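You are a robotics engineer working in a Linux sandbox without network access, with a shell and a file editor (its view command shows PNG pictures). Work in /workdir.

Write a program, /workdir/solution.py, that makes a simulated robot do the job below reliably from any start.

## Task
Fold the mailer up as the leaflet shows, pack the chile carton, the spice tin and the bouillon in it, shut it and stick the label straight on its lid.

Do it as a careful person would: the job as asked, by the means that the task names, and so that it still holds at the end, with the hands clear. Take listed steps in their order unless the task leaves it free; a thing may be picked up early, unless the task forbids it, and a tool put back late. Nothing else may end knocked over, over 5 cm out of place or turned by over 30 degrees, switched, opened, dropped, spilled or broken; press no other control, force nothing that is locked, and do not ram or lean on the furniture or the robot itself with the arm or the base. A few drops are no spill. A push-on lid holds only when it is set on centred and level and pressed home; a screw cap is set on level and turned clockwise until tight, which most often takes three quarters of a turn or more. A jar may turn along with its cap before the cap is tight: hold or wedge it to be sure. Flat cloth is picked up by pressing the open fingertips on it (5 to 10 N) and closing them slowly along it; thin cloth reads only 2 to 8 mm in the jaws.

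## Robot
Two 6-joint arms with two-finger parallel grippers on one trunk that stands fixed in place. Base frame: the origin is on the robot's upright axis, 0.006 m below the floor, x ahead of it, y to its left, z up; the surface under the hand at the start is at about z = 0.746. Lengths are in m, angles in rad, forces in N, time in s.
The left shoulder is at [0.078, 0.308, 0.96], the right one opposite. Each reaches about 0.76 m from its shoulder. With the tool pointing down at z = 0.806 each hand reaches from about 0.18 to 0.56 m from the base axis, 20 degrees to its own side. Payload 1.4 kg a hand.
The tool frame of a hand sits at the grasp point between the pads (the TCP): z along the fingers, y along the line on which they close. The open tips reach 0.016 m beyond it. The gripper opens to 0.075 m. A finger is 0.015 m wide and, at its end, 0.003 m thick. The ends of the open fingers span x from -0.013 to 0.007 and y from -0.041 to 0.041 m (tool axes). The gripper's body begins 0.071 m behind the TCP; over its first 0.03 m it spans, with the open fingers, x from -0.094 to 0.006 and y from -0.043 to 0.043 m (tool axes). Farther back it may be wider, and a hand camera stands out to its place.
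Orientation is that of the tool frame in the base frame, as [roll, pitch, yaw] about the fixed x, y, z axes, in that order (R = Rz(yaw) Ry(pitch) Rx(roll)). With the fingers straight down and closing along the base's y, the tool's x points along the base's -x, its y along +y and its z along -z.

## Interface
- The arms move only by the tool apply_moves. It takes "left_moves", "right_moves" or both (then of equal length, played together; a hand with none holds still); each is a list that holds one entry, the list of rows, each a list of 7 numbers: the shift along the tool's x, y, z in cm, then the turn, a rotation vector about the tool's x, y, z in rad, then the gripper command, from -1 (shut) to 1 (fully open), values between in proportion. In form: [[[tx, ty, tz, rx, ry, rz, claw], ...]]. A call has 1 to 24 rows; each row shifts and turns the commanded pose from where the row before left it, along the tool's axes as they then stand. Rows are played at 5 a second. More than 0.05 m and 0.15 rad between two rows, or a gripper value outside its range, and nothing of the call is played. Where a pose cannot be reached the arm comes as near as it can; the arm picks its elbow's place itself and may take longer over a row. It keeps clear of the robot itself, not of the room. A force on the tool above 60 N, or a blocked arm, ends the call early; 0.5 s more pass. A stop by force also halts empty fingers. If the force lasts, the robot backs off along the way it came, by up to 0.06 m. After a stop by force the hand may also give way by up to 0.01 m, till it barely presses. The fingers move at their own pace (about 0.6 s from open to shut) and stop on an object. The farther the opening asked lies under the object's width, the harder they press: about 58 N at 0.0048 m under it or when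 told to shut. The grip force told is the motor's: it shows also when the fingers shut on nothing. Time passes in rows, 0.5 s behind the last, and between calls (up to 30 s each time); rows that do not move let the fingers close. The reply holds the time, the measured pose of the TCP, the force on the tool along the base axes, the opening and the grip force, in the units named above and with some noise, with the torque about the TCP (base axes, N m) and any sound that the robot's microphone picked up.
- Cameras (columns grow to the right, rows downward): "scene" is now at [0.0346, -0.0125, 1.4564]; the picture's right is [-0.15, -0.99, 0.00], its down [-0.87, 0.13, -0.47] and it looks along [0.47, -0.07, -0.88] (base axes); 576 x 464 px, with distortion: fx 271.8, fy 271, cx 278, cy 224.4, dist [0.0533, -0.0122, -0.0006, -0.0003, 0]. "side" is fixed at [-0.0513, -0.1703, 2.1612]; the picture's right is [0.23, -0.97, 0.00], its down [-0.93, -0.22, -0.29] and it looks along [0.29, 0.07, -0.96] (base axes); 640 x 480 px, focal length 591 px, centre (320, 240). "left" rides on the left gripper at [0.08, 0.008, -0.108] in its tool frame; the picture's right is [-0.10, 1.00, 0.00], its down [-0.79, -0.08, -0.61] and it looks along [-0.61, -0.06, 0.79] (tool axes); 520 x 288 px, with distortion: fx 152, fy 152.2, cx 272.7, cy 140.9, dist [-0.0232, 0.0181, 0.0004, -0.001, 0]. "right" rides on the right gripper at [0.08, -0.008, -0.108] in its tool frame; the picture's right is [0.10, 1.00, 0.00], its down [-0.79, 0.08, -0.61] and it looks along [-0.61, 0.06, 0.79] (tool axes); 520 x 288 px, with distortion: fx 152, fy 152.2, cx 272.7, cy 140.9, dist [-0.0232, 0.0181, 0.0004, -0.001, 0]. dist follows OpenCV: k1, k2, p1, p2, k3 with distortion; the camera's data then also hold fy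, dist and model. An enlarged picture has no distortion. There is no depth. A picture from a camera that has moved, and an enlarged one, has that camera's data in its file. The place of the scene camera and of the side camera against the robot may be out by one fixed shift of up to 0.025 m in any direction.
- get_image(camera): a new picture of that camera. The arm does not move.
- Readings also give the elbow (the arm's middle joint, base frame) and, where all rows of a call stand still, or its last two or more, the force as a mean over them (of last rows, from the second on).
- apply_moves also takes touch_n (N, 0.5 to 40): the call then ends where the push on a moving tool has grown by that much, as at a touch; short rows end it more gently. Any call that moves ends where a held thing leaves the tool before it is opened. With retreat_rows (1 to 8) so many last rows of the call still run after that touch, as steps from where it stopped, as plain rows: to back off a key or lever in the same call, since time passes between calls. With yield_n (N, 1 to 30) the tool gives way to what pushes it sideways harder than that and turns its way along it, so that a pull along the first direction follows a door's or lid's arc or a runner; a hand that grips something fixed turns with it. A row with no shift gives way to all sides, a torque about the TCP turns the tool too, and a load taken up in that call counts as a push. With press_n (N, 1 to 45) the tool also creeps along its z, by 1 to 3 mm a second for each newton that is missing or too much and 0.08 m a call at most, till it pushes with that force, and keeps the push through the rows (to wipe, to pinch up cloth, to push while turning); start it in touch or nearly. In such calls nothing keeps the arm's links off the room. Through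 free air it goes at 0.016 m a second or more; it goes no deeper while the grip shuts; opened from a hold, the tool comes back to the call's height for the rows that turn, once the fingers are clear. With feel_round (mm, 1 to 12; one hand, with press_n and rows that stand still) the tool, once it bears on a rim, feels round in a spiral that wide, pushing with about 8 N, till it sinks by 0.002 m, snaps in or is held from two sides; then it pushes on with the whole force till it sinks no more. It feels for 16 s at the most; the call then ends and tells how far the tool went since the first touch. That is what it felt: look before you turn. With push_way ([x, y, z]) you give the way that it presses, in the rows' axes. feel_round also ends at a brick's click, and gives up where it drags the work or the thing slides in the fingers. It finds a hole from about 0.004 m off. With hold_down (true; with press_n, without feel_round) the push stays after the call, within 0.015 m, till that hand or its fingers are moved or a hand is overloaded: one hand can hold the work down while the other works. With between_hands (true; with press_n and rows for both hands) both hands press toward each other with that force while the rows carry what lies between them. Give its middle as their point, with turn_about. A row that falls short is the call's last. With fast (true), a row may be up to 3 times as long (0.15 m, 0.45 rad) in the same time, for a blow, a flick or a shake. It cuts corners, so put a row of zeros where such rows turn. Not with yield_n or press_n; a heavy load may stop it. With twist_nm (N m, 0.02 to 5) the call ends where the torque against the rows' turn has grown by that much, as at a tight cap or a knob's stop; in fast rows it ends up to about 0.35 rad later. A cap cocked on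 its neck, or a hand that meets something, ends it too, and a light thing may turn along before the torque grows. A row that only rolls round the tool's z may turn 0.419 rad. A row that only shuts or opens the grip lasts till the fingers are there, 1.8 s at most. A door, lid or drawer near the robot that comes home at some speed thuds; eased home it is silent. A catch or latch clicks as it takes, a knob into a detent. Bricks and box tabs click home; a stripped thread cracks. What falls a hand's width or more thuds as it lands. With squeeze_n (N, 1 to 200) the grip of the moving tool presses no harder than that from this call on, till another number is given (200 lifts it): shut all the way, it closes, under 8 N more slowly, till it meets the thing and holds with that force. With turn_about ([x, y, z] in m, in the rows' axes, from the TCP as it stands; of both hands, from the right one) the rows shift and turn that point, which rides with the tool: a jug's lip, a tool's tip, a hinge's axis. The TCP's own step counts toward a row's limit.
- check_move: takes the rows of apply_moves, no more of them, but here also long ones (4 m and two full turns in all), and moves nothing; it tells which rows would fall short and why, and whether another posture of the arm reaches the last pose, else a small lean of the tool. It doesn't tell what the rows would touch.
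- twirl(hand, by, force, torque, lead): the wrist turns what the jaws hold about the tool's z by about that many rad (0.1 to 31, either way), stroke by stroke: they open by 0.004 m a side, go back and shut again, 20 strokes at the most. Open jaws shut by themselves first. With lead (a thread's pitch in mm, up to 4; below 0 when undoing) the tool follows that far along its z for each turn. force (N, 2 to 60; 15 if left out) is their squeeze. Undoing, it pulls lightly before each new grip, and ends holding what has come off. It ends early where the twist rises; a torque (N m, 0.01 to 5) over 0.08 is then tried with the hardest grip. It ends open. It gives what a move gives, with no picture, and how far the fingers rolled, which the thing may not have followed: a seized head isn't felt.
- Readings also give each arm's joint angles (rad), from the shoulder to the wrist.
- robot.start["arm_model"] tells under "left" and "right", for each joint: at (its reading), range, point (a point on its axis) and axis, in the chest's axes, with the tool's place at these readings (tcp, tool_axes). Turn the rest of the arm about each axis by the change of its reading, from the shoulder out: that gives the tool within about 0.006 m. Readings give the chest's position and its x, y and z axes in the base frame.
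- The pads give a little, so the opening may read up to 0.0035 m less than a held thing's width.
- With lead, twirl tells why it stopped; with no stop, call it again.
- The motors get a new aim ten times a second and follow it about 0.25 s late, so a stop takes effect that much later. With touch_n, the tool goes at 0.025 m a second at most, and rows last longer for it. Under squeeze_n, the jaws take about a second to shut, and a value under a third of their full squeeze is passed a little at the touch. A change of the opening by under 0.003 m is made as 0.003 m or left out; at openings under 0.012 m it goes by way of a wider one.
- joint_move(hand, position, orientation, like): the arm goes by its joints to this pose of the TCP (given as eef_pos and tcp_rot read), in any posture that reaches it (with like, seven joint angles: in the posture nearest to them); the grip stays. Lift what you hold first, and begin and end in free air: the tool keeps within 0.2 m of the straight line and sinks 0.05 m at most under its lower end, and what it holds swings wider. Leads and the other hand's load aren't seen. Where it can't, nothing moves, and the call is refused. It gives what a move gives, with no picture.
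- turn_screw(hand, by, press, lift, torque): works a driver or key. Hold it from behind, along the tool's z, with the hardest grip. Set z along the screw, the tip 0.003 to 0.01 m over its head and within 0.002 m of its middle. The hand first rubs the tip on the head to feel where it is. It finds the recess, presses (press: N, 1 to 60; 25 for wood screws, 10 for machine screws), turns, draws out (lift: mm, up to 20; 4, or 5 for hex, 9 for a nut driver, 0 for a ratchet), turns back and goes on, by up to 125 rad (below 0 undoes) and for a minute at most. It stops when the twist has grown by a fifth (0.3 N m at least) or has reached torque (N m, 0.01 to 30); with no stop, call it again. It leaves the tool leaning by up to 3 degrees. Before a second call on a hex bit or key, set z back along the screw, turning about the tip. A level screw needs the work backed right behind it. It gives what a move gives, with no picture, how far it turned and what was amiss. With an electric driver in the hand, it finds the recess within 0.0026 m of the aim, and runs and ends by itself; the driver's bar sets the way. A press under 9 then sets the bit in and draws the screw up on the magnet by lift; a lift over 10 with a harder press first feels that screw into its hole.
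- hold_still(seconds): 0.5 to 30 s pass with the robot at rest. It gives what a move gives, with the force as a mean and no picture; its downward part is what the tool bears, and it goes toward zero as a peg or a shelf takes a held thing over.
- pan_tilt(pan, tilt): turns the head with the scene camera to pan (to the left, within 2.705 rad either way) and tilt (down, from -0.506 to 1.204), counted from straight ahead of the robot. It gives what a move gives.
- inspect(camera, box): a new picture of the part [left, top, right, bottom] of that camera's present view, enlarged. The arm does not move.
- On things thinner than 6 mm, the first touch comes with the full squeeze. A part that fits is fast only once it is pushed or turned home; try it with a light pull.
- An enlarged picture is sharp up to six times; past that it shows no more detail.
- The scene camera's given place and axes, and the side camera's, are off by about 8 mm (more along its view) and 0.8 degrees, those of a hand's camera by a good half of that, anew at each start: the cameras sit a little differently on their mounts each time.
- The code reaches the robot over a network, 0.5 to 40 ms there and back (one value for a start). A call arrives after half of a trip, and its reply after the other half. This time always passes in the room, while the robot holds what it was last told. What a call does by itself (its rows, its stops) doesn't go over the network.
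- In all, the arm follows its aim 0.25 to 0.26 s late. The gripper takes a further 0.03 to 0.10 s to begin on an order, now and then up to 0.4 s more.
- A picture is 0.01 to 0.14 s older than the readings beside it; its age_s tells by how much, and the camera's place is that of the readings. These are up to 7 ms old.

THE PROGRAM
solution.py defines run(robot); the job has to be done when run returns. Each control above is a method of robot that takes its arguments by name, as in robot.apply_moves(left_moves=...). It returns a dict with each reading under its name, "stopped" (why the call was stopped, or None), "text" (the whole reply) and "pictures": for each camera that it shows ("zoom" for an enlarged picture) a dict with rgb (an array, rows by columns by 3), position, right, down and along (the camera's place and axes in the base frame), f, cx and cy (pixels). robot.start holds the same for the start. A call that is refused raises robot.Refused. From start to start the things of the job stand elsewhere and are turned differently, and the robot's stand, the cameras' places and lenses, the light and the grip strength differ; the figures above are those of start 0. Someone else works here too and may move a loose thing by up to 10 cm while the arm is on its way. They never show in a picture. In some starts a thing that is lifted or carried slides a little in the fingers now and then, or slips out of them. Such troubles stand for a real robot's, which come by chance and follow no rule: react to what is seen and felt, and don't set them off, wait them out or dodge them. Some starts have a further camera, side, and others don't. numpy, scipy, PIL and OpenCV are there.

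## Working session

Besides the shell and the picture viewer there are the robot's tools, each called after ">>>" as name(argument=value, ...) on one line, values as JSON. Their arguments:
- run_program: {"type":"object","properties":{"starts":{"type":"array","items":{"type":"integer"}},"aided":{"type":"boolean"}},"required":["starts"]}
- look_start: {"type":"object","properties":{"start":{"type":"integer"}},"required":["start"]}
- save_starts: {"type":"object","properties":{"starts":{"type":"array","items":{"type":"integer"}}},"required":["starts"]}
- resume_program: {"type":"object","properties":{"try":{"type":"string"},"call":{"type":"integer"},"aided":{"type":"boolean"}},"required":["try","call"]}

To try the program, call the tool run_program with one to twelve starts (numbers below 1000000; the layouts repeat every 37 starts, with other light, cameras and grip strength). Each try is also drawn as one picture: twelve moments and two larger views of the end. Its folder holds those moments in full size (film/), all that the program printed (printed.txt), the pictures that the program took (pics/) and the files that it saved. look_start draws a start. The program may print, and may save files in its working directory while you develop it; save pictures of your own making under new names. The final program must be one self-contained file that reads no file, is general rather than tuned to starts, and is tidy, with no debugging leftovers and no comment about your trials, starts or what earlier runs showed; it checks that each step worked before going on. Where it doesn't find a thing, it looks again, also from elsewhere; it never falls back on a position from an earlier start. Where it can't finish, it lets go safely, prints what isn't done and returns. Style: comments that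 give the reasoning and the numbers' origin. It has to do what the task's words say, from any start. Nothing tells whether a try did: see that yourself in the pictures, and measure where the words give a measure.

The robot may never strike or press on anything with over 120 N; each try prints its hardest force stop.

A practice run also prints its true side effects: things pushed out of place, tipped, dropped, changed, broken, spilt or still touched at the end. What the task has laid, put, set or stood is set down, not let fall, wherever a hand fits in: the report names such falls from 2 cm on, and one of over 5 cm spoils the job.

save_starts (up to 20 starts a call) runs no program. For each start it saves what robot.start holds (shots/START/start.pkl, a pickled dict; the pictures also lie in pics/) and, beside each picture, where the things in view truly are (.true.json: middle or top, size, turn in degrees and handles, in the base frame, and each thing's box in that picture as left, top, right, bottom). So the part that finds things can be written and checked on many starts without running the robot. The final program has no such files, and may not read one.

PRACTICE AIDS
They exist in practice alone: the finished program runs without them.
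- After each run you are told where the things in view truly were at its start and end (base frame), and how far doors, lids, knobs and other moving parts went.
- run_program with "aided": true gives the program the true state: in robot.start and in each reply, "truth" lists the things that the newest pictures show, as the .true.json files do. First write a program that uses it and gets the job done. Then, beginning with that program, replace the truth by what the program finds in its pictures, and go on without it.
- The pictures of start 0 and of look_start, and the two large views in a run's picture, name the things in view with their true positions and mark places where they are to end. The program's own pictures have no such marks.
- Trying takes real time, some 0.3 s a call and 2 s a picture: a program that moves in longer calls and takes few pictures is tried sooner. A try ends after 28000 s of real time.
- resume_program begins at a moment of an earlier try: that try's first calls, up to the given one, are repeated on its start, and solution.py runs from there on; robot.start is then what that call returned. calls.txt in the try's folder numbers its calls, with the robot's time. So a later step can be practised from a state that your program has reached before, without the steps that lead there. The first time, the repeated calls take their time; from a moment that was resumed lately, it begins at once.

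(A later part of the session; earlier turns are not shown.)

```bash
cd /workdir && cat src/50_fold.py
```

```text
# ------------------------------------------------------------------- folding

FORK = 34       # opening (mm) of a hand that works a flap with one finger


def leaning(arm, out, back=0, spin=0):
    """Tool axes (in the mailer's) of a hand that leans to its own side and back toward the robot, in degrees.
    Its camera is on the robot's side; a spin of 90 brings that to the hand's own side."""
    return (turn(EY, arm.sign * out * DEG) @ turn(EX, back * DEG) @ turn(EZ, arm.sign * spin * DEG)
            @ pointing(-EZ, -EY))


def polar(radius, degrees):
    return radius * np.cos(degrees * DEG), radius * np.sin(degrees * DEG)


class Edge:
    """A place on a free edge of the flat blank. `inward` is square to the edge, `camera` runs along it."""

    def __init__(self, mailer, at, inward, camera):
        self.mailer, self.at, self.inward, self.camera = mailer, np.append(at, 0), unit(inward), unit(camera)
        self.pad = -np.sign(np.cross(-EZ, self.camera) @ self.inward) * FORK / 2      # the outer finger's tool y

    def axes(self, ramp, lean=0):
        return (turn(np.cross(-EZ, self.inward), ramp * DEG) @ turn(np.cross(EZ, self.camera), lean * DEG)
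                @ pointing(-EZ, self.camera))

    def step(self, inset, rise, push=(0, 0), ramp=12, lean=0, rows=3, folds=None):
        """The outer finger's tip so far in from the edge and so high, pushing inward and upward."""
        pose = self.mailer.hand(self.at + inset * self.inward + rise * EZ, self.axes(ramp, lean), (0, self.pad, 0))
        return Step(pose, self.mailer.way(push[0] * self.inward + push[1] * EZ), FORK * MM, rows, folds)

    def steps(self, force, lift, load):
        """The tip is blunt and cannot wedge under flat card. So it lifts the edge by friction and eases it down:
        the crease's own friction then keeps the edge a good mm off the table, which is enough for the tip."""
        return [self.step(-6, 30), self.step(-3, 8), self.step(-2.5, -2), self.step(0, -2, (force, -1)),
                self.step(0, 0, (force, 0.5), rows=2), self.step(lift ** 2 / 200, lift, (force, load), rows=6),
                self.step(0, 0.4 * lift, (force / 2, 0.5), rows=5), self.step(-1, 0.35 * lift, rows=4),
                self.step(-4, 0.3 * lift, rows=2), self.step(-2.5, -2), self.step(0, -2, (0.75 * force, -1))]


def moved(steps, shift):
    return [Step(shifted(step.pose, shift), step.push, step.opening, step.rows) for step in steps]


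def get_under(job, arm, steps):
    """Play an Edge's steps, and give those that follow them, all raised to where the table was felt."""
    job.reach(arm, steps[0])
    job.move(arm, steps[1:4], "land")
    # Going on from where the tip has stuck leaves no force along the edge, which would make it slide off.
    stuck = arm.pose[:3, 3] - arm.goal[:3, 3] - 1.8 * MM * EZ
    job.move(arm, moved(steps[4:6], stuck), "lift")
    felt = np.clip(stuck[2], -2 * MM, 1.5 * MM) * EZ
    job.move(arm, moved(steps[6:7], (stuck + felt) / 2) + moved(steps[7:11], felt), "under", rest=0)
    return moved(steps[11:], felt)


def hold_for(job, work, x, y, force=28):
    """Plan a manoeuvre, and press the blank on the table with the other hand where that is out of its way."""
    arm = job.other(work.arm)

    def make(x, y, out, back, spin):
        above, near, on = (job.mailer.hand((x, y, z), leaning(arm, out, back, spin)) for z in (30, 10, 3))
        return [Step(above, opening=0), Step(near, rows=2), Step(on, rows=3), Step(on, -force * EZ)]

    hold = Manoeuvre(arm, make, x=x, y=y, out=(30, 0, 55), back=(15, -15, 45), spin=(0, -90, 130))
    job.plan(work)
    job.plan(hold, beside=work.steps())
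    steps = hold.steps()
    job.reach(arm, steps[0])
    job.move(arm, steps[1:-1], rest=0)
    # The robot calls a press that needs too great a lead "blocked" and lets off: then press less.
    while job.move(arm, [Step(steps[-1].pose, -force * EZ, rows=4)], "hold") and force > 12:
        force -= 5


def let_go(job, arm):
    job.move(arm, [Step(arm.goal, NO_PUSH, rows=3), Step(shifted(arm.goal, 0.027 * EZ), rows=2)], rest=0)
    job.park(arm)


def raise_front_wall(job):
    arm, mailer = job.right, job.mailer

    def make(x, ramp, lean):
        edge = Edge(mailer, (x, -129.4), EY, EX)

        def behind(angle, radius, force=5.8):
            run, rise = polar(radius, angle)
            return edge.step(63 - run, rise, polar(force, np.interp(angle, (0, 25, 60, 150), (0, 32, 25, -60))),
                             np.interp(angle, (60, 100), (ramp, 10)), np.interp(angle, (25, 100), (0, lean)),
                             folds={"front wall": angle})

        # A first bend of 25 degrees leaves the edge 5 mm up, for a better purchase.
        return (edge.steps(8.5, 9, 1.5) + [behind(0, 62), behind(10, 61), behind(25, 60), behind(12, 62, 3), behind(3, 64, 0)]
                + [behind(angle, np.interp(angle, (0, 60), (60, 50))) for angle in (0, 10, 25, 40, 55, 70, 90, 110, 128, 143)]
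                + [behind(115, 50, 3), behind(90, 50, 0), behind(55, 50, 0)])

    work = Manoeuvre(arm, make, {"front wall": 40}, x=(50, 20, 85), ramp=(22, 12, 24), lean=(25, 0, 35))
    hold_for(job, work, (0, -60, 40), (10, -10, 45), 30)
    job.look()
    job.plan(work)
    steps = get_under(job, arm, work.steps())
    job.move(arm, steps[:3], "first")
    job.move(arm, steps[3:-3], "over")
    job.wait(4)
    job.move(arm, steps[-3:], "off")
    job.look({"front wall": 78})
    job.park(arm)
    let_go(job, job.left)


def on_front_wall(mailer, arm, x, lean, radius=40, angle=None):
    """The pose of a hand that has the front wall between its fingers."""
    wall = mailer.pose @ mailer.folded(angle and {"front wall": angle})["front wall"]
    rot = turn(EZ, arm.sign * lean * DEG) @ pointing(EY, arm.sign * EX)
    return wall @ frame(rot, np.array([arm.sign * x, -66.5 - radius, 0]) * MM)


def raise_back_wall(job, place):
    """The back wall has no free edge, so it is raised by the lid's left wing. To let the left fingers under that,
    the right hand tips the blank up by its front wall, and meanwhile draws it to its next place."""
    arm, mailer = job.left, job.mailer

    def make_tip(x, lean):
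        def at(pose, **more):
            return on_front_wall(Mailer(pose, mailer.angles), job.right, x, lean, **more)

        hinge = frame(pos=(0.2, 0, 0))
        tipped = hinge @ frame(turn(EY, 11 * DEG)) @ inverse(hinge)
        return [Step(at(mailer.pose, radius=85), opening=0.04), Step(at(mailer.pose), rows=3),
                Step(at(mailer.pose @ tipped), opening=0, rows=5), Step(at(place @ tipped)),
                Step(at(place), rows=5), Step(at(place, angle=108), -4 * EZ), Step(at(place), NO_PUSH, rows=5),
                Step(at(place), opening=0.04, rows=3), Step(at(place, radius=85))]

    def under_lid(back, ahead, down=0.4, load=1.0, out=0):
        """The wing's crease is weak, so the fingers level out and slide on under the lid as soon as it is high enough."""
        folds = {"back wall": back, "lid": load * np.interp(back, (0, 31, 70, 125), (0, 10, 10, 4)), "left lid wing": 25 * load * (back < 60)}
        lid = mailer.folded(folds)["lid"]
        x, depth = np.interp(back, (0, 12, 25, 50), (-118, -108, -80, -70)), np.interp(back, (12, 50), (10, 5))
        y = np.interp(back, (70, 125), (205, 135))      # at last by its crease, or it would bend down on the front wall
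        at = carry(lid, np.array([x, y, -depth]) * MM) / MM
        at[2] = max(at[2], 7)
        push = mailer.way(350 / (y - 66.5) * load * min(1, back / 31) * lid[:3, 2])
        rot = pointing((*polar(1, ahead), -np.interp(back, (0, 12, 25, 40, 80, 125), (0.57, 0.3, 0.05, 0, 0.1, down))), -EY)
        return Step(mailer.hand(at - (*polar(out, ahead), 0), rot), push, 0, folds=folds)

    def make_lift(ahead):
        near = under_lid(0, ahead, load=0, out=45)
        return (moved([near], 0.03 * EZ) + [near] + [under_lid(back, ahead) for back in (0, 12, 25, 40, 55, 70)]
                + [under_lid(55, ahead, load=0.5), under_lid(38, ahead, load=0)])

    def make_fold(ahead, down):
        def at(back, **more):
            return under_lid(back, np.interp(back, (50, 110), (lift.settings["ahead"], ahead)), down, **more)

        return ([at(55, load=0.5)] + [at(back) for back in (70, 85, 100, 115, 130, 147)]
                + [at(120, load=0.7), at(105, load=0.4), at(90, load=0.2), at(72, load=0), at(72, load=0, out=100)])

    tip = Manoeuvre(job.right, make_tip, {"front wall": 40}, x=(30, 25, 60), lean=(15, 0, 35))
    lift = Manoeuvre(arm, make_lift, {"left lid wing": 120, "lid": 40}, ahead=(10, 0, 35))
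    fold = Manoeuvre(arm, make_fold, {"left lid wing": 120, "lid": 40}, ahead=(-10, -25, 15), down=(0.5, 0.2, 0.9))
    job.look()
    job.plan(tip)
    tipping = tip.steps()
    job.reach(job.right, tipping[0])
    job.move(job.right, tipping[1:2], "at")
    job.hands.grip({job.right: 0}, rows=6, squeeze_n=30)
    job.move(job.right, tipping[2:4], "tipped")
    job.x.snap('scene')
    mailer.pose = place
    job.plan(lift)
    steps = lift.steps()
    job.reach(arm, steps[0])
    job.move(arm, steps[1:3], "in")
    job.x.snap('left')
    job.move(job.right, tipping[4:], "down")
    job.look()
    hold_for(job, lift, (0, -40, 50), (0, -25, 25), 20)
    steps = lift.steps()
    job.move(arm, steps[3:-2], "up", rest=0)
    job.move(arm, steps[-2:], "down")
    job.look({"back wall": 33})
    let_go(job, job.right)
    hold_for(job, fold, (138, 125, 160), (0, -30, 30), 30)
    job.look()
    job.plan(fold)
    steps = fold.steps()
    job.move(arm, steps[:-5], "over")
    job.x.snap('scene')
    job.wait(4)
    job.move(arm, steps[-5:], "off")
    job.look({"back wall": 78})
    job.park(arm)
    let_go(job, job.right)


def ear_push(job, arm, end):
    """Push an ear round with the shut fingers; `end` is -1 at the front wall and 1 at the back wall.
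    The push is low and far out: higher up it would tip the wall, till the ear's corner locked on the card below."""
    mailer, name = job.mailer, f"{arm.side} {'front' if end < 0 else 'back'} ear"

    def make(out, back, spin, last_out, last_back, last_spin):
        def behind(angle, force=0.0, up=0):
            ear = mailer.folded({name: angle})[name]
            at = carry(ear, np.array([arm.sign * 151, end * 88, -6]) * MM) / MM
            share = np.clip(angle / 145, 0, 1)
            rot = leaning(arm, *np.dot((1 - share, share), [(out, back, spin), (last_out, last_back, last_spin)]))
            return Step(mailer.hand(at + up * EZ, rot), mailer.way(force * ear[:3, 2]), 0, folds={name: max(angle, now)})

        now = mailer.angles[name]
        return ([behind(now - 25, up=55), behind(now - 25)] + [behind(angle, 1.8) for angle in np.linspace(now, 145, 7)]
                + [behind(110), behind(70), behind(70, up=55)])

    leans = {"out": (20, 0, 55), "back": (10, -25, 35), "spin": (0, -90, 130)}
    return Manoeuvre(arm, make, {f"{arm.side} front ear": 60, f"{arm.side} back ear": 60, name: 3}, **leans,
                     **{"last_" + key: value for key, value in leans.items()})


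def fold_ear(job, push):
    job.look()
    job.plan(push)
    steps = push.steps()
    job.reach(push.arm, steps[0])
    job.move(push.arm, steps[1:-3], "ear")
    job.wait(3)
    job.move(push.arm, steps[-3:], "off")
    job.look(dict.fromkeys(steps[0].folds, 84))


def side_folds(arm, outer, rolled):
    return {arm.side + " outer wall": outer, arm.side + " wall top": rolled / 2, arm.side + " inner wall": rolled / 2}


def on_inner_wall(outer, rolled, along):
    """Where (mm out and up) a point on the inner wall's back is, so far from its crease, and the wall's heading."""
    heading = outer + rolled
    return (103.3, 0) + np.sum([polar(63, outer), polar(6.9, outer + rolled / 2), polar(along, heading),
                                polar(2.5, heading - 90)], axis=0), heading


def side_lift(job, arm):
    """Raise a side's outer wall, with the inner wall as its handle."""
    mailer = job.mailer

    def make(y, lean):
        edge = Edge(mailer, (arm.sign * 234.7, y), -arm.sign * EX, -EY)

        def under(outer, load=1.0, up=0):
            rolled = 0.8 * load * min(outer, 36)
            (x, z), heading = on_inner_wall(outer, rolled, 45)
            return edge.step(234.7 - x, max(z - np.interp(heading, (10, 45), (12, 0)), 3) + up,
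                             polar(2.2 * load * min(outer / 31, 1), 90 - heading), np.clip(105 - heading, 10, 45),
                             np.interp(outer, (0, 60), (0, lean)), 1, side_folds(arm, outer, rolled))

        return (edge.steps(5, 22, 0.7) + [edge.step(3, 5, (2, 1), 25)] + [under(outer) for outer in (12, 25, 40, 58, 75, 90)]
                + [under(72, 0.6), under(54, 0.2), under(54, 0.2, 45)])

    return Manoeuvre(arm, make, {arm.side + " inner wall": 60}, y=(0, -10, 10), lean=(5, 0, 30))


def raise_side(job, lift):
    job.look()
    job.plan(lift)
    steps = get_under(job, lift.arm, lift.steps())
    job.move(lift.arm, steps[:2], "in", rest=0)
    job.move(lift.arm, steps[2:-3], "up")
    job.wait(2)
    job.move(lift.arm, steps[-3:], "off")
    job.look(side_folds(lift.arm, 54, 8))


def side_roll(job, arm):
    """Roll an inner wall over the ears with the inner finger; the outer one comes down behind the outer wall."""
    mailer = job.mailer

    def make(y, back):
        def over(outer, rolled, load=1.0, off=0):
            (x, z), heading = on_inner_wall(outer, rolled, 44)
            x, z = np.add((x, z), polar(off, heading - 90))
            opening = np.interp(heading, (100, 170), (30, 110 - x))
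            # At last the outer finger takes the sideways part of the push.
            sideways, upward = polar(load * np.interp(rolled, (0, 62, 180), (0, 4.8, 5.8)), heading + 90)
            push = mailer.way((arm.sign * min(sideways, 0), 0, upward))
            rot = leaning(arm, np.interp(heading, (100, 180), (30, 0)), back)
            pose = mailer.hand((arm.sign * x, y, z), rot, (0, np.sign(rot[0, 1]) * -arm.sign * opening / 2, 0))
            return Step(pose, push, opening * MM, 2, side_folds(arm, outer, rolled))

        outer, top, inner = (mailer.angles[name] for name in side_folds(arm, 0, 0))
        rolled = top + inner
        steps = ([over(outer, rolled, 0, 20), over(outer, rolled, 0, 3), over((outer + 90) / 2, rolled + 15, 0.7)]
                 + [over(90, angle) for angle in np.linspace(rolled + 30, 172, 10)])
        home = mailer.hand((arm.sign * 100, y, 16), leaning(arm, 0, back))
        return steps + [Step(home, NO_PUSH, 0, 3, steps[-1].folds), Step(home, opening=0.03, rows=3, folds=steps[-1].folds),
                        Step(shifted(home, 0.07 * EZ), folds=steps[-1].folds)]

    touch = dict.fromkeys([*side_folds(arm, 0, 0), arm.side + " front ear", arm.side + " back ear"], 80)
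    return Manoeuvre(arm, make, touch, y=(-5, -30, 10), back=(15, 0, 30))


def roll_side(job, roll):
    job.look()
    job.plan(roll)
    steps = roll.steps()
    job.reach(roll.arm, steps[0])
    for step in steps[1:-3]:
        job.move(roll.arm, [step], "roll", rest=0)
    job.move(roll.arm, steps[-3:-2], "shut", rest=6, squeeze_n=60)
    job.x.snap(roll.arm.side)
    job.wait(3)
    job.move(roll.arm, steps[-2:], "off")
    job.look(side_folds(roll.arm, 90, 180))


def together(*manoeuvres):
    """Several manoeuvres of one arm as one, for the other arm to keep clear of."""
    return Manoeuvre(manoeuvres[0].arm, lambda: [step for part in manoeuvres for step in part.steps()])


def fold_sides(job, stages=range(4)):
    left, right = job.left, job.right
    for stage in stages:
        arm = (right, left)[stage % 2]
        tasks = ([(fold_ear, ear_push(job, arm, end)) for end in (-1, 1) if stage < 2]
                 + [(raise_side, side_lift(job, arm))] * (stage in (1, 2)) + [(roll_side, side_roll(job, arm))] * (stage > 1))
        before = dict(job.mailer.angles)
        for _, manoeuvre in tasks:
            job.plan(manoeuvre)
            job.mailer.angles |= manoeuvre.steps()[-1].folds
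        job.mailer.angles |= before
        hold_for(job, together(*(manoeuvre for _, manoeuvre in tasks)), (0, -60, 60), (0, -35, 35), 20)
        for task, manoeuvre in tasks:
            task(job, manoeuvre)
        job.park(arm)
        let_go(job, job.other(arm))
        job.x.snap(); job.x.save(f"side{stage}")
```

```bash
cd /workdir && cat src/10_kin.py src/15_arm.py
```

```text
from functools import lru_cache

import cv2
import numpy as np
from scipy.optimize import least_squares
from scipy.spatial.transform import Rotation

SIDES = ("left", "right")
EX, EY, EZ = np.eye(3)
NO_MOVE = np.eye(4)
MM = 0.001
DEG = np.pi / 180


class Trouble(Exception):
    """A step has failed and could not be put right."""


# ---------------------------------------------------------------- geometry

def unit(v):
    v = np.asarray(v, float)
    return v / np.linalg.norm(v)


def turn(axis, angle):
    """Rotation matrix about a unit axis."""
    return cv2.Rodrigues(np.multiply(axis, float(angle)))[0]


def frame(rot=None, pos=(0, 0, 0)):
    out = NO_MOVE.copy()
    if rot is not None:
        out[:3, :3] = rot
    out[:3, 3] = pos
    return out


def inverse(pose):
    return frame(pose[:3, :3].T, -pose[:3, :3].T @ pose[:3, 3])


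def carry(pose, points):
    """Points given in the frame `pose`, expressed in its parent frame."""
    return np.asarray(points, float) @ pose[:3, :3].T + pose[:3, 3]


def rotvec(rot):
    return cv2.Rodrigues(np.ascontiguousarray(rot))[0].ravel()


def small_pose(v):
    """Pose from a shift (first three numbers) and a rotation vector."""
    return frame(cv2.Rodrigues(np.array(v[3:6], float))[0], v[:3])


def blend(a, b, t):
    spin = Rotation.from_matrix(a[:3, :3].T @ b[:3, :3]).as_rotvec()
    return frame(a[:3, :3] @ Rotation.from_rotvec(t * spin).as_matrix(), (1 - t) * a[:3, 3] + t * b[:3, 3])


def shifted(pose, shift):
    return frame(pose[:3, :3], pose[:3, 3] + shift)


def wrap(angle, period=2 * np.pi):
    return (angle + period / 2) % period - period / 2


# -------------------------------------------------------------- kinematics

class Chain:
    """One arm's six joints, built from robot.start["arm_model"]."""

    USED = [0, 1, 3, 4, 5, 6]       # the model's third joint is a dummy
    # In this posture the upper arm is upright and the rest points straight ahead.
    HOME = np.array([0, 0, np.pi / 2, 0, np.pi / 2, 0])

    def __init__(self, model, chest):
        self.limits = np.array(model["range"])[self.USED]
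        self.zero = np.array(model["at"])[self.USED]
        self.points = np.array(model["point"])[self.USED] + chest
        self.axes = np.array([unit(model["axis"][i]) for i in self.USED])
        tool = Rotation.from_matrix(np.array(model["tool_axes"]).T).as_matrix()
        self.tool = frame(tool, np.array(model["tcp"]) + chest)
        self.tool, self.points, self.axes = self.links(self.HOME)
        self.zero = self.HOME
        self.wrist = carry(inverse(self.tool), [self.points[4, 0], *self.points[5, 1:]])

    def links(self, q):
        """Tool pose, and a point and the axis of each joint."""
        rot, pos, points, axes = np.eye(3), np.zeros(3), [], []
        for point, axis, angle in zip(self.points, self.axes, q - self.zero):
            points.append(rot @ point + pos)
            axes.append(rot @ axis)
            rot = rot @ turn(axis, angle)
            pos = points[-1] - rot @ point
        return frame(rot, pos) @ self.tool, np.array(points), np.array(axes)

    def pose(self, q):
        return self.links(q)[0]

    def solve(self, pose):
        """Elbow-up joint angles for a pose, and the least margin (rad) to a limit; below 0 is out of reach."""
        base, shoulder, elbow, pitch, yaw = self.points[:5]
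        wrist = carry(pose, self.wrist)
        heading = np.arctan2(wrist[1] - base[1], wrist[0] - base[0])
        rot = turn(EZ, -heading) @ pose[:3, :3]
        dip, swing = np.arctan2(-rot[2, 2], rot[0, 2]), np.arcsin(np.clip(rot[1, 2], -1, 1))
        rest = turn(EZ, -swing) @ turn(EY, -dip) @ rot @ self.tool[:3, :3].T
        roll = np.arctan2(rest[2, 1], rest[1, 1])
        short = yaw[0] - pitch[0]
        out = np.hypot(*(wrist - base)[:2]) - (shoulder[0] - base[0]) - short * np.cos(dip)
        up = wrist[2] - shoulder[2] + short * np.sin(dip)
        upper, fore, span = elbow[2] - shoulder[2], np.linalg.norm(pitch - elbow), np.hypot(out, up)
        cosine = (span ** 2 - upper ** 2 - fore ** 2) / (2 * upper * fore)
        bend = np.arccos(np.clip(cosine, -1, 1))
        lean = np.arctan2(out, up) - np.arctan2(fore * np.sin(bend), upper + fore * np.cos(bend))
        crook = bend + np.arctan2(pitch[2] - elbow[2], pitch[0] - elbow[0])
        q = np.array([heading * self.axes[0, 2], lean, crook, dip - lean - crook + np.pi / 2,
                      np.pi / 2 + swing * self.axes[4, 2], roll * self.axes[5, 0]])
        margin = min(np.min(q - self.limits[:, 0]), np.min(self.limits[:, 1] - q), 4 * (0.97 - cosine))
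        return q, margin


# Every hand pose below is that of the middle of the fingers' end, in the tool's axes.
TIP = frame(pos=(1 * MM, 0, 16 * MM))

# A moving joint trails its command by about this much (rad), which is its friction over its stiffness.
FRICTION_LAG = np.array([4, 21, 12, 11, 13, 11]) * MM
STIFFNESS = np.array([80, 80, 80, 10, 10, 10])       # N m a rad, from the force readings when pressing on the table

# Expected size of each error of an arm: a shift and a turn of each of its six links (a joint's zero is the
# turn about its axis), joint zeros, play, sag per N m of gravity, and the shift and turn of the camera's mount.
ERROR_SIZES = np.concatenate([np.tile([0.0015] * 3 + [0.008] * 3, 6), [0.015, 0.015, 0.02, 0.04, 0.04, 0.04],
                              [0.003] * 6, [1e-6, 0.0015, 0.0015, 0.008, 0.008, 1e-6], [0.004] * 3 + [0.008] * 3])
MOUNT_ERROR = slice(54, 60)


class Arm:
    """What is known of one arm: its errors, its last reading and the command it holds."""

    def __init__(self, side, start):
        self.side = side
        self.sign = 1 if side == "right" else -1        # its side along the mailer's x
        self.chain = Chain(start["arm_model"][side], np.array(start["chest position"]))
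        self.set_errors(np.zeros(len(ERROR_SIZES)))
        self.lag = FRICTION_LAG.copy()
        self.way = np.zeros(6)      # which way each joint was last driven, -1 to 1
        self.trim = np.zeros(6)     # what the readings asked to be added to the command
        self.push = np.zeros(3)     # the force (N) that the fingertips are to exert
        self.claw = 1.0
        self.read(start)
        self.adopt()

    def read(self, reply):
        rot = Rotation.from_euler("xyz", reply[self.side + "_tcp_rot"]).as_matrix()
        self.told = frame(rot, reply[self.side + "_eef_pos"])
        self.q = self.chain.solve(self.told)[0]
        self.width = reply[self.side + "_grip_width"]
        self.force = np.array(reply.get(self.side + "_mean force", reply[self.side + "_force"]))

    def adopt(self):
        """Take the measured pose as the commanded one, as the robot does after a stop."""
        self.command, self.aim, self.goal = self.told, self.q, self.pose
        self.way, self.trim, self.push = np.zeros(6), np.zeros(6), np.zeros(3)

    def set_errors(self, errors):
        self.errors = errors
        self.offsets = errors[36:42] + np.sum(errors[:36].reshape(6, 6)[:, 3:] * self.chain.axes, axis=1)
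        self.bends = [frame(pos=point) @ small_pose(v) @ frame(pos=-point)
                      for point, v in zip(self.chain.points, errors[:36].reshape(6, 6))]

    def weight_torques(self, q):
        """Gravity's torque at each joint, from rough link masses (kg); the calibration scales it."""
        tool, points, axes = self.chain.links(q)
        places = np.array([points[0], (points[1] + points[2]) / 2, (points[2] + points[3]) / 2, points[4],
                           carry(tool, self.chain.wrist), carry(tool, [-0.04, 0, -0.08])])
        masses = np.triu(np.tile([0, 1.4, 1.0, 0.45, 0.35, 0.7], (6, 1)))
        levers = masses @ places - masses.sum(1)[:, None] * points
        return 9.81 * (axes[:, 1] * levers[:, 0] - axes[:, 0] * levers[:, 1])

    def true_pose(self, q, way=0, torques=None):
        """Where the fingertips truly are at these joint readings."""
        zeros, play, sag = self.errors[36:54].reshape(3, 6)
        angles = q + zeros + play * way + sag * (self.weight_torques(q) if torques is None else torques)
        pose = np.eye(4)
        for bend, point, axis, angle in zip(self.bends, self.chain.points, self.chain.axes, angles - self.chain.zero):
            rot = turn(axis, angle)
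            pose = pose @ bend @ frame(rot, point - rot @ point)
        return pose @ self.chain.tool @ TIP

    @property
    def pose(self):
        return self.true_pose(self.q, self.way)

    def angles_for(self, pose, way=0):
        """The joint readings at which the fingertips are truly at this pose, and their margin to the limits."""
        nominal = pose @ inverse(TIP)
        for _ in range(3):
            q = self.chain.solve(nominal)[0]
            nominal = pose @ inverse(self.true_pose(q, way)) @ self.chain.pose(q)
        return self.chain.solve(nominal)

    def roughly(self, pose):
        """As angles_for, but quicker and to a degree or so: for planning."""
        q, margin = self.chain.solve(pose @ inverse(TIP))
        return q - self.offsets, margin

    def lead_for(self, q, push):
        """How far each joint's command has to lead for the fingertips to exert a force."""
        tool, points, axes = self.chain.links(q)
        return np.cross(axes, (tool @ TIP)[:3, 3] - points) @ push / STIFFNESS

    def row_to(self, q):
        """The row that brings the joints to q: each is led by its friction lag the way it is going."""
        self.way = np.clip(self.way + (q - self.aim) / 0.002, -1, 1)
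        self.aim = q
        lead = self.lag * self.way + self.trim + self.lead_for(q, self.push)
        pose = self.chain.pose(np.clip(q + lead, *(self.chain.limits + (0.02, -0.02)).T))
        step, self.command = inverse(self.command) @ pose, pose
        spin = Rotation.from_matrix(step[:3, :3]).as_rotvec()
        return [*map(float, 100 * step[:3, 3]), *map(float, spin), float(self.claw)]


def halves(row):
    """Two rows that together make this one."""
    shift, spin = np.array(row[:3]) / 2, np.array(row[3:6]) / 2
    later = Rotation.from_rotvec(-spin).apply(shift)
    return [[*map(float, part), *map(float, spin), row[6]] for part in (shift, later)]


def pointing(along, edge):
    """Tool axes with the fingers pointing along one direction and their straight edge (camera side) toward another."""
    z = unit(along)
    x = unit(edge - z * (z @ edge))
    return np.column_stack([x, np.cross(z, x), z])


def claw_for(opening):
    return float(np.clip(opening / 0.0375 - 1, -1, 1))


class Step:
    """A pose for the fingertips, the force (N) and the opening (m) they are to have there, and the fewest rows to it."""

    def __init__(self, pose, push=None, opening=None, rows=1, folds=None):
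        self.pose, self.push, self.opening, self.rows, self.folds = pose, push, opening, rows, folds


class Hands:
    """Moves both arms along paths of true fingertip poses."""

    def __init__(self, robot):
        self.robot = robot
        self.arms = {side: Arm(side, robot.start) for side in SIDES}
        self.left, self.right = self.arms["left"], self.arms["right"]
        self.clicks = 0

    def play(self, rows, **options):
        reply = self.robot.apply_moves(**{arm.side + "_moves": [r] for arm, r in rows.items()}, **options)
        self.clicks += "click" in reply["text"]
        for arm in self.arms.values():
            arm.read(reply)
        if reply["stopped"]:
            for arm in rows:
                arm.adopt()
        short = [arm for arm in rows if arm.side + " hand out of reach" in reply["text"]]
        for arm in short:
            self.restate(arm)
        return reply["stopped"] or ("out of reach" if short else None)

    def restate(self, arm):
        """After a row that fell short the robot's commanded pose is unknown: give it outright."""
        angles = Rotation.from_matrix(arm.told[:3, :3]).as_euler("xyz")
        arm.adopt()
        try:
            arm.read(self.robot.joint_move(hand=arm.side, position=arm.told[:3, 3].tolist(), orientation=angles.tolist()))
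        except self.robot.Refused:
            pass

    def press(self, forces, rows=3):
        """Build up or let off the force (N, base axes) that each arm exerts where it stands."""
        return self.move({arm: Step(arm.goal, push=force, rows=rows) for arm, force in forces.items()})

    def move(self, paths, pace=0.025, by_joints=False, rest=2, **options):
        """Take each arm through its steps (equally many for each), at up to `pace` m a row; tell why it stopped."""
        paths = {arm: [s if isinstance(s, Step) else Step(s) for s in (path if isinstance(path, list) else [path])]
                 for arm, path in paths.items()}
        rows = {arm: [] for arm in paths}
        for steps in zip(*paths.values()):
            legs = [(arm, step, arm.angles_for(step.pose, arm.way)[0]) for arm, step in zip(paths, steps)]
            count = 1
            for arm, step, angles in legs:
                # A row may turn 0.15 rad; 0.1 leaves room for the friction leads changing sides.
                gap = inverse(arm.goal) @ step.pose
                spin = max(np.linalg.norm(rotvec(gap[:3, :3])), *np.abs(angles - arm.aim))
                count = max(count, step.rows, np.linalg.norm(gap[:3, 3]) / pace, spin / 0.1)
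            count = int(np.ceil(count))
            for arm, step, angles in legs:
                aim, push, claw = arm.aim, arm.push, arm.claw
                if np.allclose(step.pose, arm.goal):
                    angles = aim
                for t in np.arange(1, count + 1) / count:
                    if step.push is not None:
                        arm.push = push + t * (step.push - push)
                    if step.opening is not None:
                        arm.claw = claw + t * (claw_for(step.opening) - claw)
                    if by_joints or angles is aim:
                        rows[arm].append(arm.row_to(aim + t * (angles - aim)))
                    else:
                        rows[arm].append(arm.row_to(arm.angles_for(blend(arm.goal, step.pose, t), arm.way)[0]))
                arm.goal = step.pose
        for arm in rows:
            rows[arm] += [[0.0] * 6 + [float(arm.claw)]] * rest
        return self.play_all(rows, **options)

    def play_all(self, rows, **options):
        """Play any number of rows, halving those that are too long for one."""
        steps, todo = [], list(zip(*rows.values()))
        while todo:
            step = todo.pop(0)
            if all(np.linalg.norm(row[:3]) < 4.9 and np.linalg.norm(row[3:6]) < 0.148 for row in step):
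                steps.append(step)
            else:
                todo[:0] = zip(*map(halves, step))
        for first in range(0, len(steps), 24):
            stopped = self.play(dict(zip(rows, map(list, zip(*steps[first:first + 24])))), **options)
            if stopped:
                return stopped
        return None

    def settle(self, *arms, within=0.8 * MM, tries=3):
        """In free air: correct the command by the readings until the fingertips are where they should be."""
        for _ in range(tries):
            off = [arm for arm in arms if np.linalg.norm(arm.pose[:3, 3] - arm.goal[:3, 3]) > within]
            if not off:
                return
            for arm in off:
                error = arm.aim - arm.q
                moves = np.abs(error) > 0.0012
                onward = moves & (error * arm.way > 0)
                arm.trim = np.clip(np.where(onward, arm.trim + error, np.where(moves, 0, arm.trim)), -0.03, 0.03)
                arm.way = np.where(moves & ~onward, np.sign(error), arm.way)
            self.play_all({arm: [arm.row_to(arm.aim), arm.row_to(arm.aim)] for arm in off})

    def grip(self, openings, rows=4, **options):
        """Open the fingers of each arm to a width (m)."""
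        for arm, opening in openings.items():
            arm.claw = claw_for(opening)
        return self.play({arm: [[0.0] * 6 + [arm.claw]] * rows for arm in openings}, **options)
```

```bash
cd /workdir && cat src/20_see.py src/25_blank.py src/30_mailer.py
```

```text
# ------------------------------------------------------------------ pictures

class View:
    """A picture with its camera. `pose` may be replaced by a better one than the camera told."""

    def __init__(self, picture):
        self.rgb = picture["rgb"].astype(np.float32)
        axes = np.column_stack([picture[key] for key in ("right", "down", "along")])
        self.told = frame(Rotation.from_matrix(axes).as_matrix(), picture["position"])
        self.pose = self.told
        self.focal = np.array([picture["f"], picture.get("fy", picture["f"])])
        self.centre = np.array([picture["cx"], picture["cy"]]) - 0.5     # pixel centres lie at halves
        self.dist = np.array(picture.get("dist", np.zeros(5)), float)
        self.size = np.array(self.rgb.shape[1::-1])

    def balance(self):
        """Take out the colour cast: the brightest tenth of a picture of the table is the pale grey top."""
        colours = self.rgb[::3, ::3].reshape(-1, 3)
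        light = colours.sum(1)
        white = np.median(colours[light >= np.percentile(light, 90)], axis=0)
        self.rgb *= white[1] / white
        return self

    def project(self, points, pose=None):
        """Pixels of points; those behind or far beside the camera fall outside the picture."""
        local = carry(inverse(self.pose if pose is None else pose), points)
        depth = np.maximum(local[..., 2], 0.3 * np.hypot(local[..., 0], local[..., 1]) + 1e-9)
        x, y = local[..., 0] / depth, local[..., 1] / depth
        k1, k2, p1, p2, k3 = self.dist
        r2 = x * x + y * y
        gain = 1 + r2 * (k1 + r2 * (k2 + r2 * k3))
        bent = [x * gain + 2 * p1 * x * y + p2 * (r2 + 2 * x * x), y * gain + p1 * (r2 + 2 * y * y) + 2 * p2 * x * y]
        return np.stack(bent, -1) * self.focal + self.centre

    def rays(self, pixels):
        """Directions in the base frame, scaled to a depth of one."""
        flat = ((np.asarray(pixels, float) - self.centre) / self.focal).reshape(-1, 1, 2)
        flat = cv2.undistortPointsIter(flat, np.eye(3), self.dist, None, None, (cv2.TERM_CRITERIA_COUNT, 30, 0))[:, 0]
        return np.column_stack([flat, np.ones(len(flat))]) @ self.pose[:3, :3].T

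    def at_height(self, pixels, z):
        rays = self.rays(pixels)
        return self.pose[:3, 3] + rays * ((z - self.pose[2, 3]) / rays[:, 2:])

    def shows(self, pixels, border=1):
        return np.all((pixels >= border) & (pixels <= self.size - 1 - border), axis=-1)

    def sample(self, pixels, image=None):
        """Bilinear values at a rows x columns x 2 array of pixels."""
        pixels = np.clip(pixels, -9, 9999).astype(np.float32)
        return cv2.remap(self.rgb if image is None else image, pixels[..., 0], pixels[..., 1], cv2.INTER_LINEAR)


# ------------------------------------------------------------ the flat blank

# The mailer's frame: origin in the middle of its floor, x to the right, y toward the lid, z up. The card is 3 mm
# thick. This is the right half of its outline (mm), measured in enlarged pictures.
CARD = 3 * MM
OUTLINE = np.array([
    (10.5, -129.4), (100, -129.4), (100, -127.4), (138, -124.8), (162.5, -111.8), (162.5, -73), (159, -70.5),
    (166, -68), (166, -63.7), (234.7, -60.5), (234.7, 60.5), (166, 63.7), (166, 68), (159, 70.5), (162.5, 73),
    (162.5, 111.8), (138, 124.8), (100, 127.4), (92, 129.5), (92, 133.7), (104, 136), (115.7, 143.2), (131, 161.3),
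    (146, 187), (146, 234.4), (92, 253), (92, 259), (87, 259), (87, 296), (85.4, 304), (80.7, 310.7), (74, 315.3),
    (66, 316.9), (0, 316.9)]) * MM


def outline_points():
    """Points every 4 mm on the long edges of the blank's upper face, with their outward normals."""
    points, normals = [], []
    for a, b in zip(OUTLINE, OUTLINE[1:]):
        length = np.linalg.norm(b - a)
        if length < 11 * MM:
            continue
        dx, dy = (b - a) / length
        for x, y in a + np.outer(np.arange(4 * MM, length - 3 * MM, 4 * MM), (dx, dy)):
            if x > 0.23 and 0.018 < abs(y) < 0.052:     # the locking tabs stand out here
                continue
            points += [(x, y, CARD / 2), (-x, y, CARD / 2)]
            normals += [(dy, -dx, 0), (-dy, -dx, 0)]
    return np.array(points), np.array(normals)


EDGE_POINTS, EDGE_NORMALS = outline_points()


def card_edges(view, points, normals, reach):
    """Seek the step from teal card to pale table across each outline point, within `reach` pixels.

    Gives which were found, their pixels and the search directions."""
    pixels = view.project(points)
    along = view.project(points + np.cross(normals, EZ) * MM) - pixels
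    across = along[:, ::-1] * (-1, 1) / (np.linalg.norm(along, axis=1, keepdims=True) + 1e-12)
    across *= np.sign(np.sum((view.project(points + normals * MM) - pixels) * across, axis=1, keepdims=True))
    steps = np.arange(-reach - 3, reach + 3.1, 0.5)
    line = pixels[:, None] + steps[None, :, None] * across[:, None]
    red, green, _ = np.moveaxis(view.sample(line), -1, 0)
    teal = (green - red) / (green + red + 8)
    first = np.argmax(teal[:, :-12] - teal[:, 12:] + teal[:, 4:-8] - teal[:, 8:-4], axis=1)
    rows, last = np.arange(len(first)), first + 12
    # Green less red is linear in the light, so its half-way point is the edge however blurred the picture is.
    window = (green - red)[rows[:, None], first[:, None] + np.arange(13)]
    inside, outside = window[:, :2].mean(1, keepdims=True), window[:, -2:].mean(1, keepdims=True)
    share = np.clip((window - outside) / (inside - outside + 1e-6), 0, 1)
    offset = steps[first] + (share.sum(1) - 0.5) / 2
    found = (view.shows(line[rows, first]) & view.shows(line[rows, last]) & (teal[rows, first] > 0.15)
             & (np.abs(teal[rows, last]) < 0.08) & (red[rows, last] > 1.5 * red[rows, first]))
    return found, pixels + offset[:, None] * across, across


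def locate_camera(view, mailer, reaches=(24, 14, 8, 4, 3)):
    """Move view.pose until the flat blank's outline lies on its picture.

    Gives the covariance of that pose (as for small_pose), or None if too little of the outline fits."""
    points, normals = carry(mailer, EDGE_POINTS), EDGE_NORMALS @ mailer[:3, :3].T
    guess, change = view.pose, np.zeros(6)
    pull = np.array([8] * 3 + [3] * 3)       # a weak pull toward the guess, for views of a single edge
    for reach in reaches:
        found, pixels, across = card_edges(view, points, normals, reach)
        if found.sum() < 60:
            return None

        def misses(v):
            gaps = view.project(points[found], guess @ small_pose(v)) - pixels[found]
            return np.concatenate([np.sum(gaps * across[found], axis=1), pull * v])

        fit = least_squares(misses, change, loss="cauchy", f_scale=reach / 6, x_scale=0.01, max_nfev=25)
        change = fit.x
        view.pose = guess @ small_pose(change)
    if np.percentile(np.abs(fit.fun), 80) > 0.9:
        return None
    return np.linalg.inv(fit.jac.T @ fit.jac) * 0.6 ** 2      # neighbouring points err alike: count 0.6 px each


def finger_apex(views, near):
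    """The pixel of the shut fingers' end: they are what stays dark in all of a hand's pictures."""
    left, top = int(near[0]) - 20, int(near[1]) - 14
    light = np.percentile([view.rgb[top:top + 34, left:left + 41, 1] for view in views], 80, axis=0)
    light = cv2.resize(light, None, fx=8, fy=8, interpolation=cv2.INTER_LINEAR)
    limit = (np.percentile(light[-40:], 10) + np.percentile(light[:40], 20)) / 2
    _, labels, stats, _ = cv2.connectedComponentsWithStats((light < limit).astype(np.uint8))
    rows, columns = np.nonzero(labels == 1 + np.argmax(stats[1:, cv2.CC_STAT_AREA]))
    return np.array([left + (columns[rows < rows.min() + 16].mean() + 0.5) / 8, top + rows.min() / 8]) - 0.5


def fit_errors(shots, mailer, tips):
    """Find both arms' errors and the blank's pose from hand pictures of it.

    A shot is (arm, joint readings, ways, camera mount, the camera's pose against the blank, its covariance);
    tips gives for each arm a list of (point on the fingers, its ray in the camera)."""
    arms = list(tips)
    slack = np.diag([0.0004] * 3 + [0.0025] * 3) ** 2       # what the error model leaves out
    weights = [np.linalg.cholesky(np.linalg.inv(shot[5] + slack)).T for shot in shots]
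    torques = [shot[0].weight_torques(shot[1]) for shot in shots]
    mounts = {shot[0]: shot[3] for shot in shots}

    def placed(x):
        return mailer @ small_pose([*(0.02 * x[-4:-1]), 0, 0, 0.05 * x[-1]])

    def misses(x):
        out = [x]
        for arm, errors in zip(arms, x[:-4].reshape(len(arms), -1) * ERROR_SIZES):
            arm.set_errors(errors)
            for point, ray in tips[arm]:
                seen = carry(inverse(mounts[arm] @ small_pose(errors[MOUNT_ERROR])), point)
                out.append((seen - ray * seen[2])[:2] / 0.0003)
        blank = placed(x)
        for (arm, q, way, mount, camera, _), weight, torque in zip(shots, weights, torques):
            gap = inverse(blank @ camera) @ arm.true_pose(q, way, torque) @ mount @ small_pose(arm.errors[MOUNT_ERROR])
            out.append(weight @ np.concatenate([gap[:3, 3], rotvec(gap[:3, :3])]))
        return np.concatenate(out)

    fit = least_squares(misses, np.zeros(len(arms) * len(ERROR_SIZES) + 4), method="lm", ftol=1e-4)
    left_over = misses(fit.x)[-6 * len(shots):].reshape(-1, 6)
    return placed(fit.x), np.linalg.norm(left_over, axis=1)


# ------------------------------------------------------- the mailer's panels

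def oblong(x0, x1, y0, y1):
    return [(x0, y0), (x1, y0), (x1, y1), (x0, y1)]


def list_panels():
    """For each panel: its parent, a point on their crease, the way it lies from there, and its corners (flat, mm)."""
    panels = {
        "floor": (None, (0, 0), EX, oblong(-103.3, 103.3, -66.5, 66.5)),
        "front wall": ("floor", (0, -66.5), -EY, oblong(-100, 100, -129.4, -66.5)),
        "back wall": ("floor", (0, 66.5), EY, oblong(-100, 100, 66.5, 129.5)),
        "lid": ("back wall", (0, 129.5), EY, oblong(-92, 92, 129.5, 259)),
        "tuck flap": ("lid", (0, 259), EY, [(-87, 259), (87, 259), (87, 299), (80.7, 310.7), (69, 316.9),
                                            (-69, 316.9), (-80.7, 310.7), (-87, 299)])}
    ear = np.array([(100, 70.5), (162.5, 70.5), (162.5, 111.8), (138, 124.8), (100, 127.4)])
    wing = [(92, 133.7), (104, 136), (115.7, 143.2), (131, 161.3), (146, 187), (146, 234.4), (92, 253)]
    for side, sign in (("left ", -1), ("right ", 1)):
        for name, parent, crease, corners in (
                ("front ear", "front wall", 100, ear * (1, -1)), ("back ear", "back wall", 100, ear),
                ("outer wall", "floor", 103.3, oblong(103.3, 166.3, -68, 68)),
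                ("wall top", side + "outer wall", 166.3, oblong(166.3, 173.2, -63.7, 63.7)),
                ("inner wall", side + "wall top", 173.2, [(173.2, -63.4), (234.7, -60.5), (234.7, 60.5), (173.2, 63.4)]),
                ("lid wing", "lid", 92, wing)):
            panels[side + name] = (parent, (sign * crease, 0), sign * EX, np.multiply(corners, (sign, 1)))
    return {name: (parent, np.append(crease, 0) * MM, np.cross(way, EZ), np.pad(corners, ((0, 0), (0, 1))) * MM)
            for name, (parent, crease, way, corners) in panels.items()}


PANELS = list_panels()


@lru_cache(maxsize=512)
def folded_frames(angles):
    frames = {None: NO_MOVE}
    for angle, (name, (parent, crease, axis, _)) in zip(angles, PANELS.items()):
        rot = turn(axis, angle * DEG)
        frames[name] = frames[parent] @ frame(rot, crease - rot @ crease)
    return frames


class Mailer:
    """Where the mailer is and how far each crease is folded (degrees)."""

    def __init__(self, pose, angles=None):
        self.pose = pose
        self.angles = dict.fromkeys(PANELS, 0.0) | (angles or {})

    def folded(self, folds=None):
        """For each panel, the pose that takes its flat coordinates to the mailer's, with some creases set otherwise."""
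        return folded_frames(tuple((self.angles | (folds or {})).values()))

    def hand(self, at, rot, part=(0, 0, 0)):
        """The hand's pose with a part of it (mm from the middle of the tips) at a point (mm, the mailer's axes)."""
        return self.pose @ frame(rot, np.multiply(at, MM)) @ frame(pos=np.multiply(part, -MM))

    def way(self, vector):
        return self.pose[:3, :3] @ np.asarray(vector, float)
```

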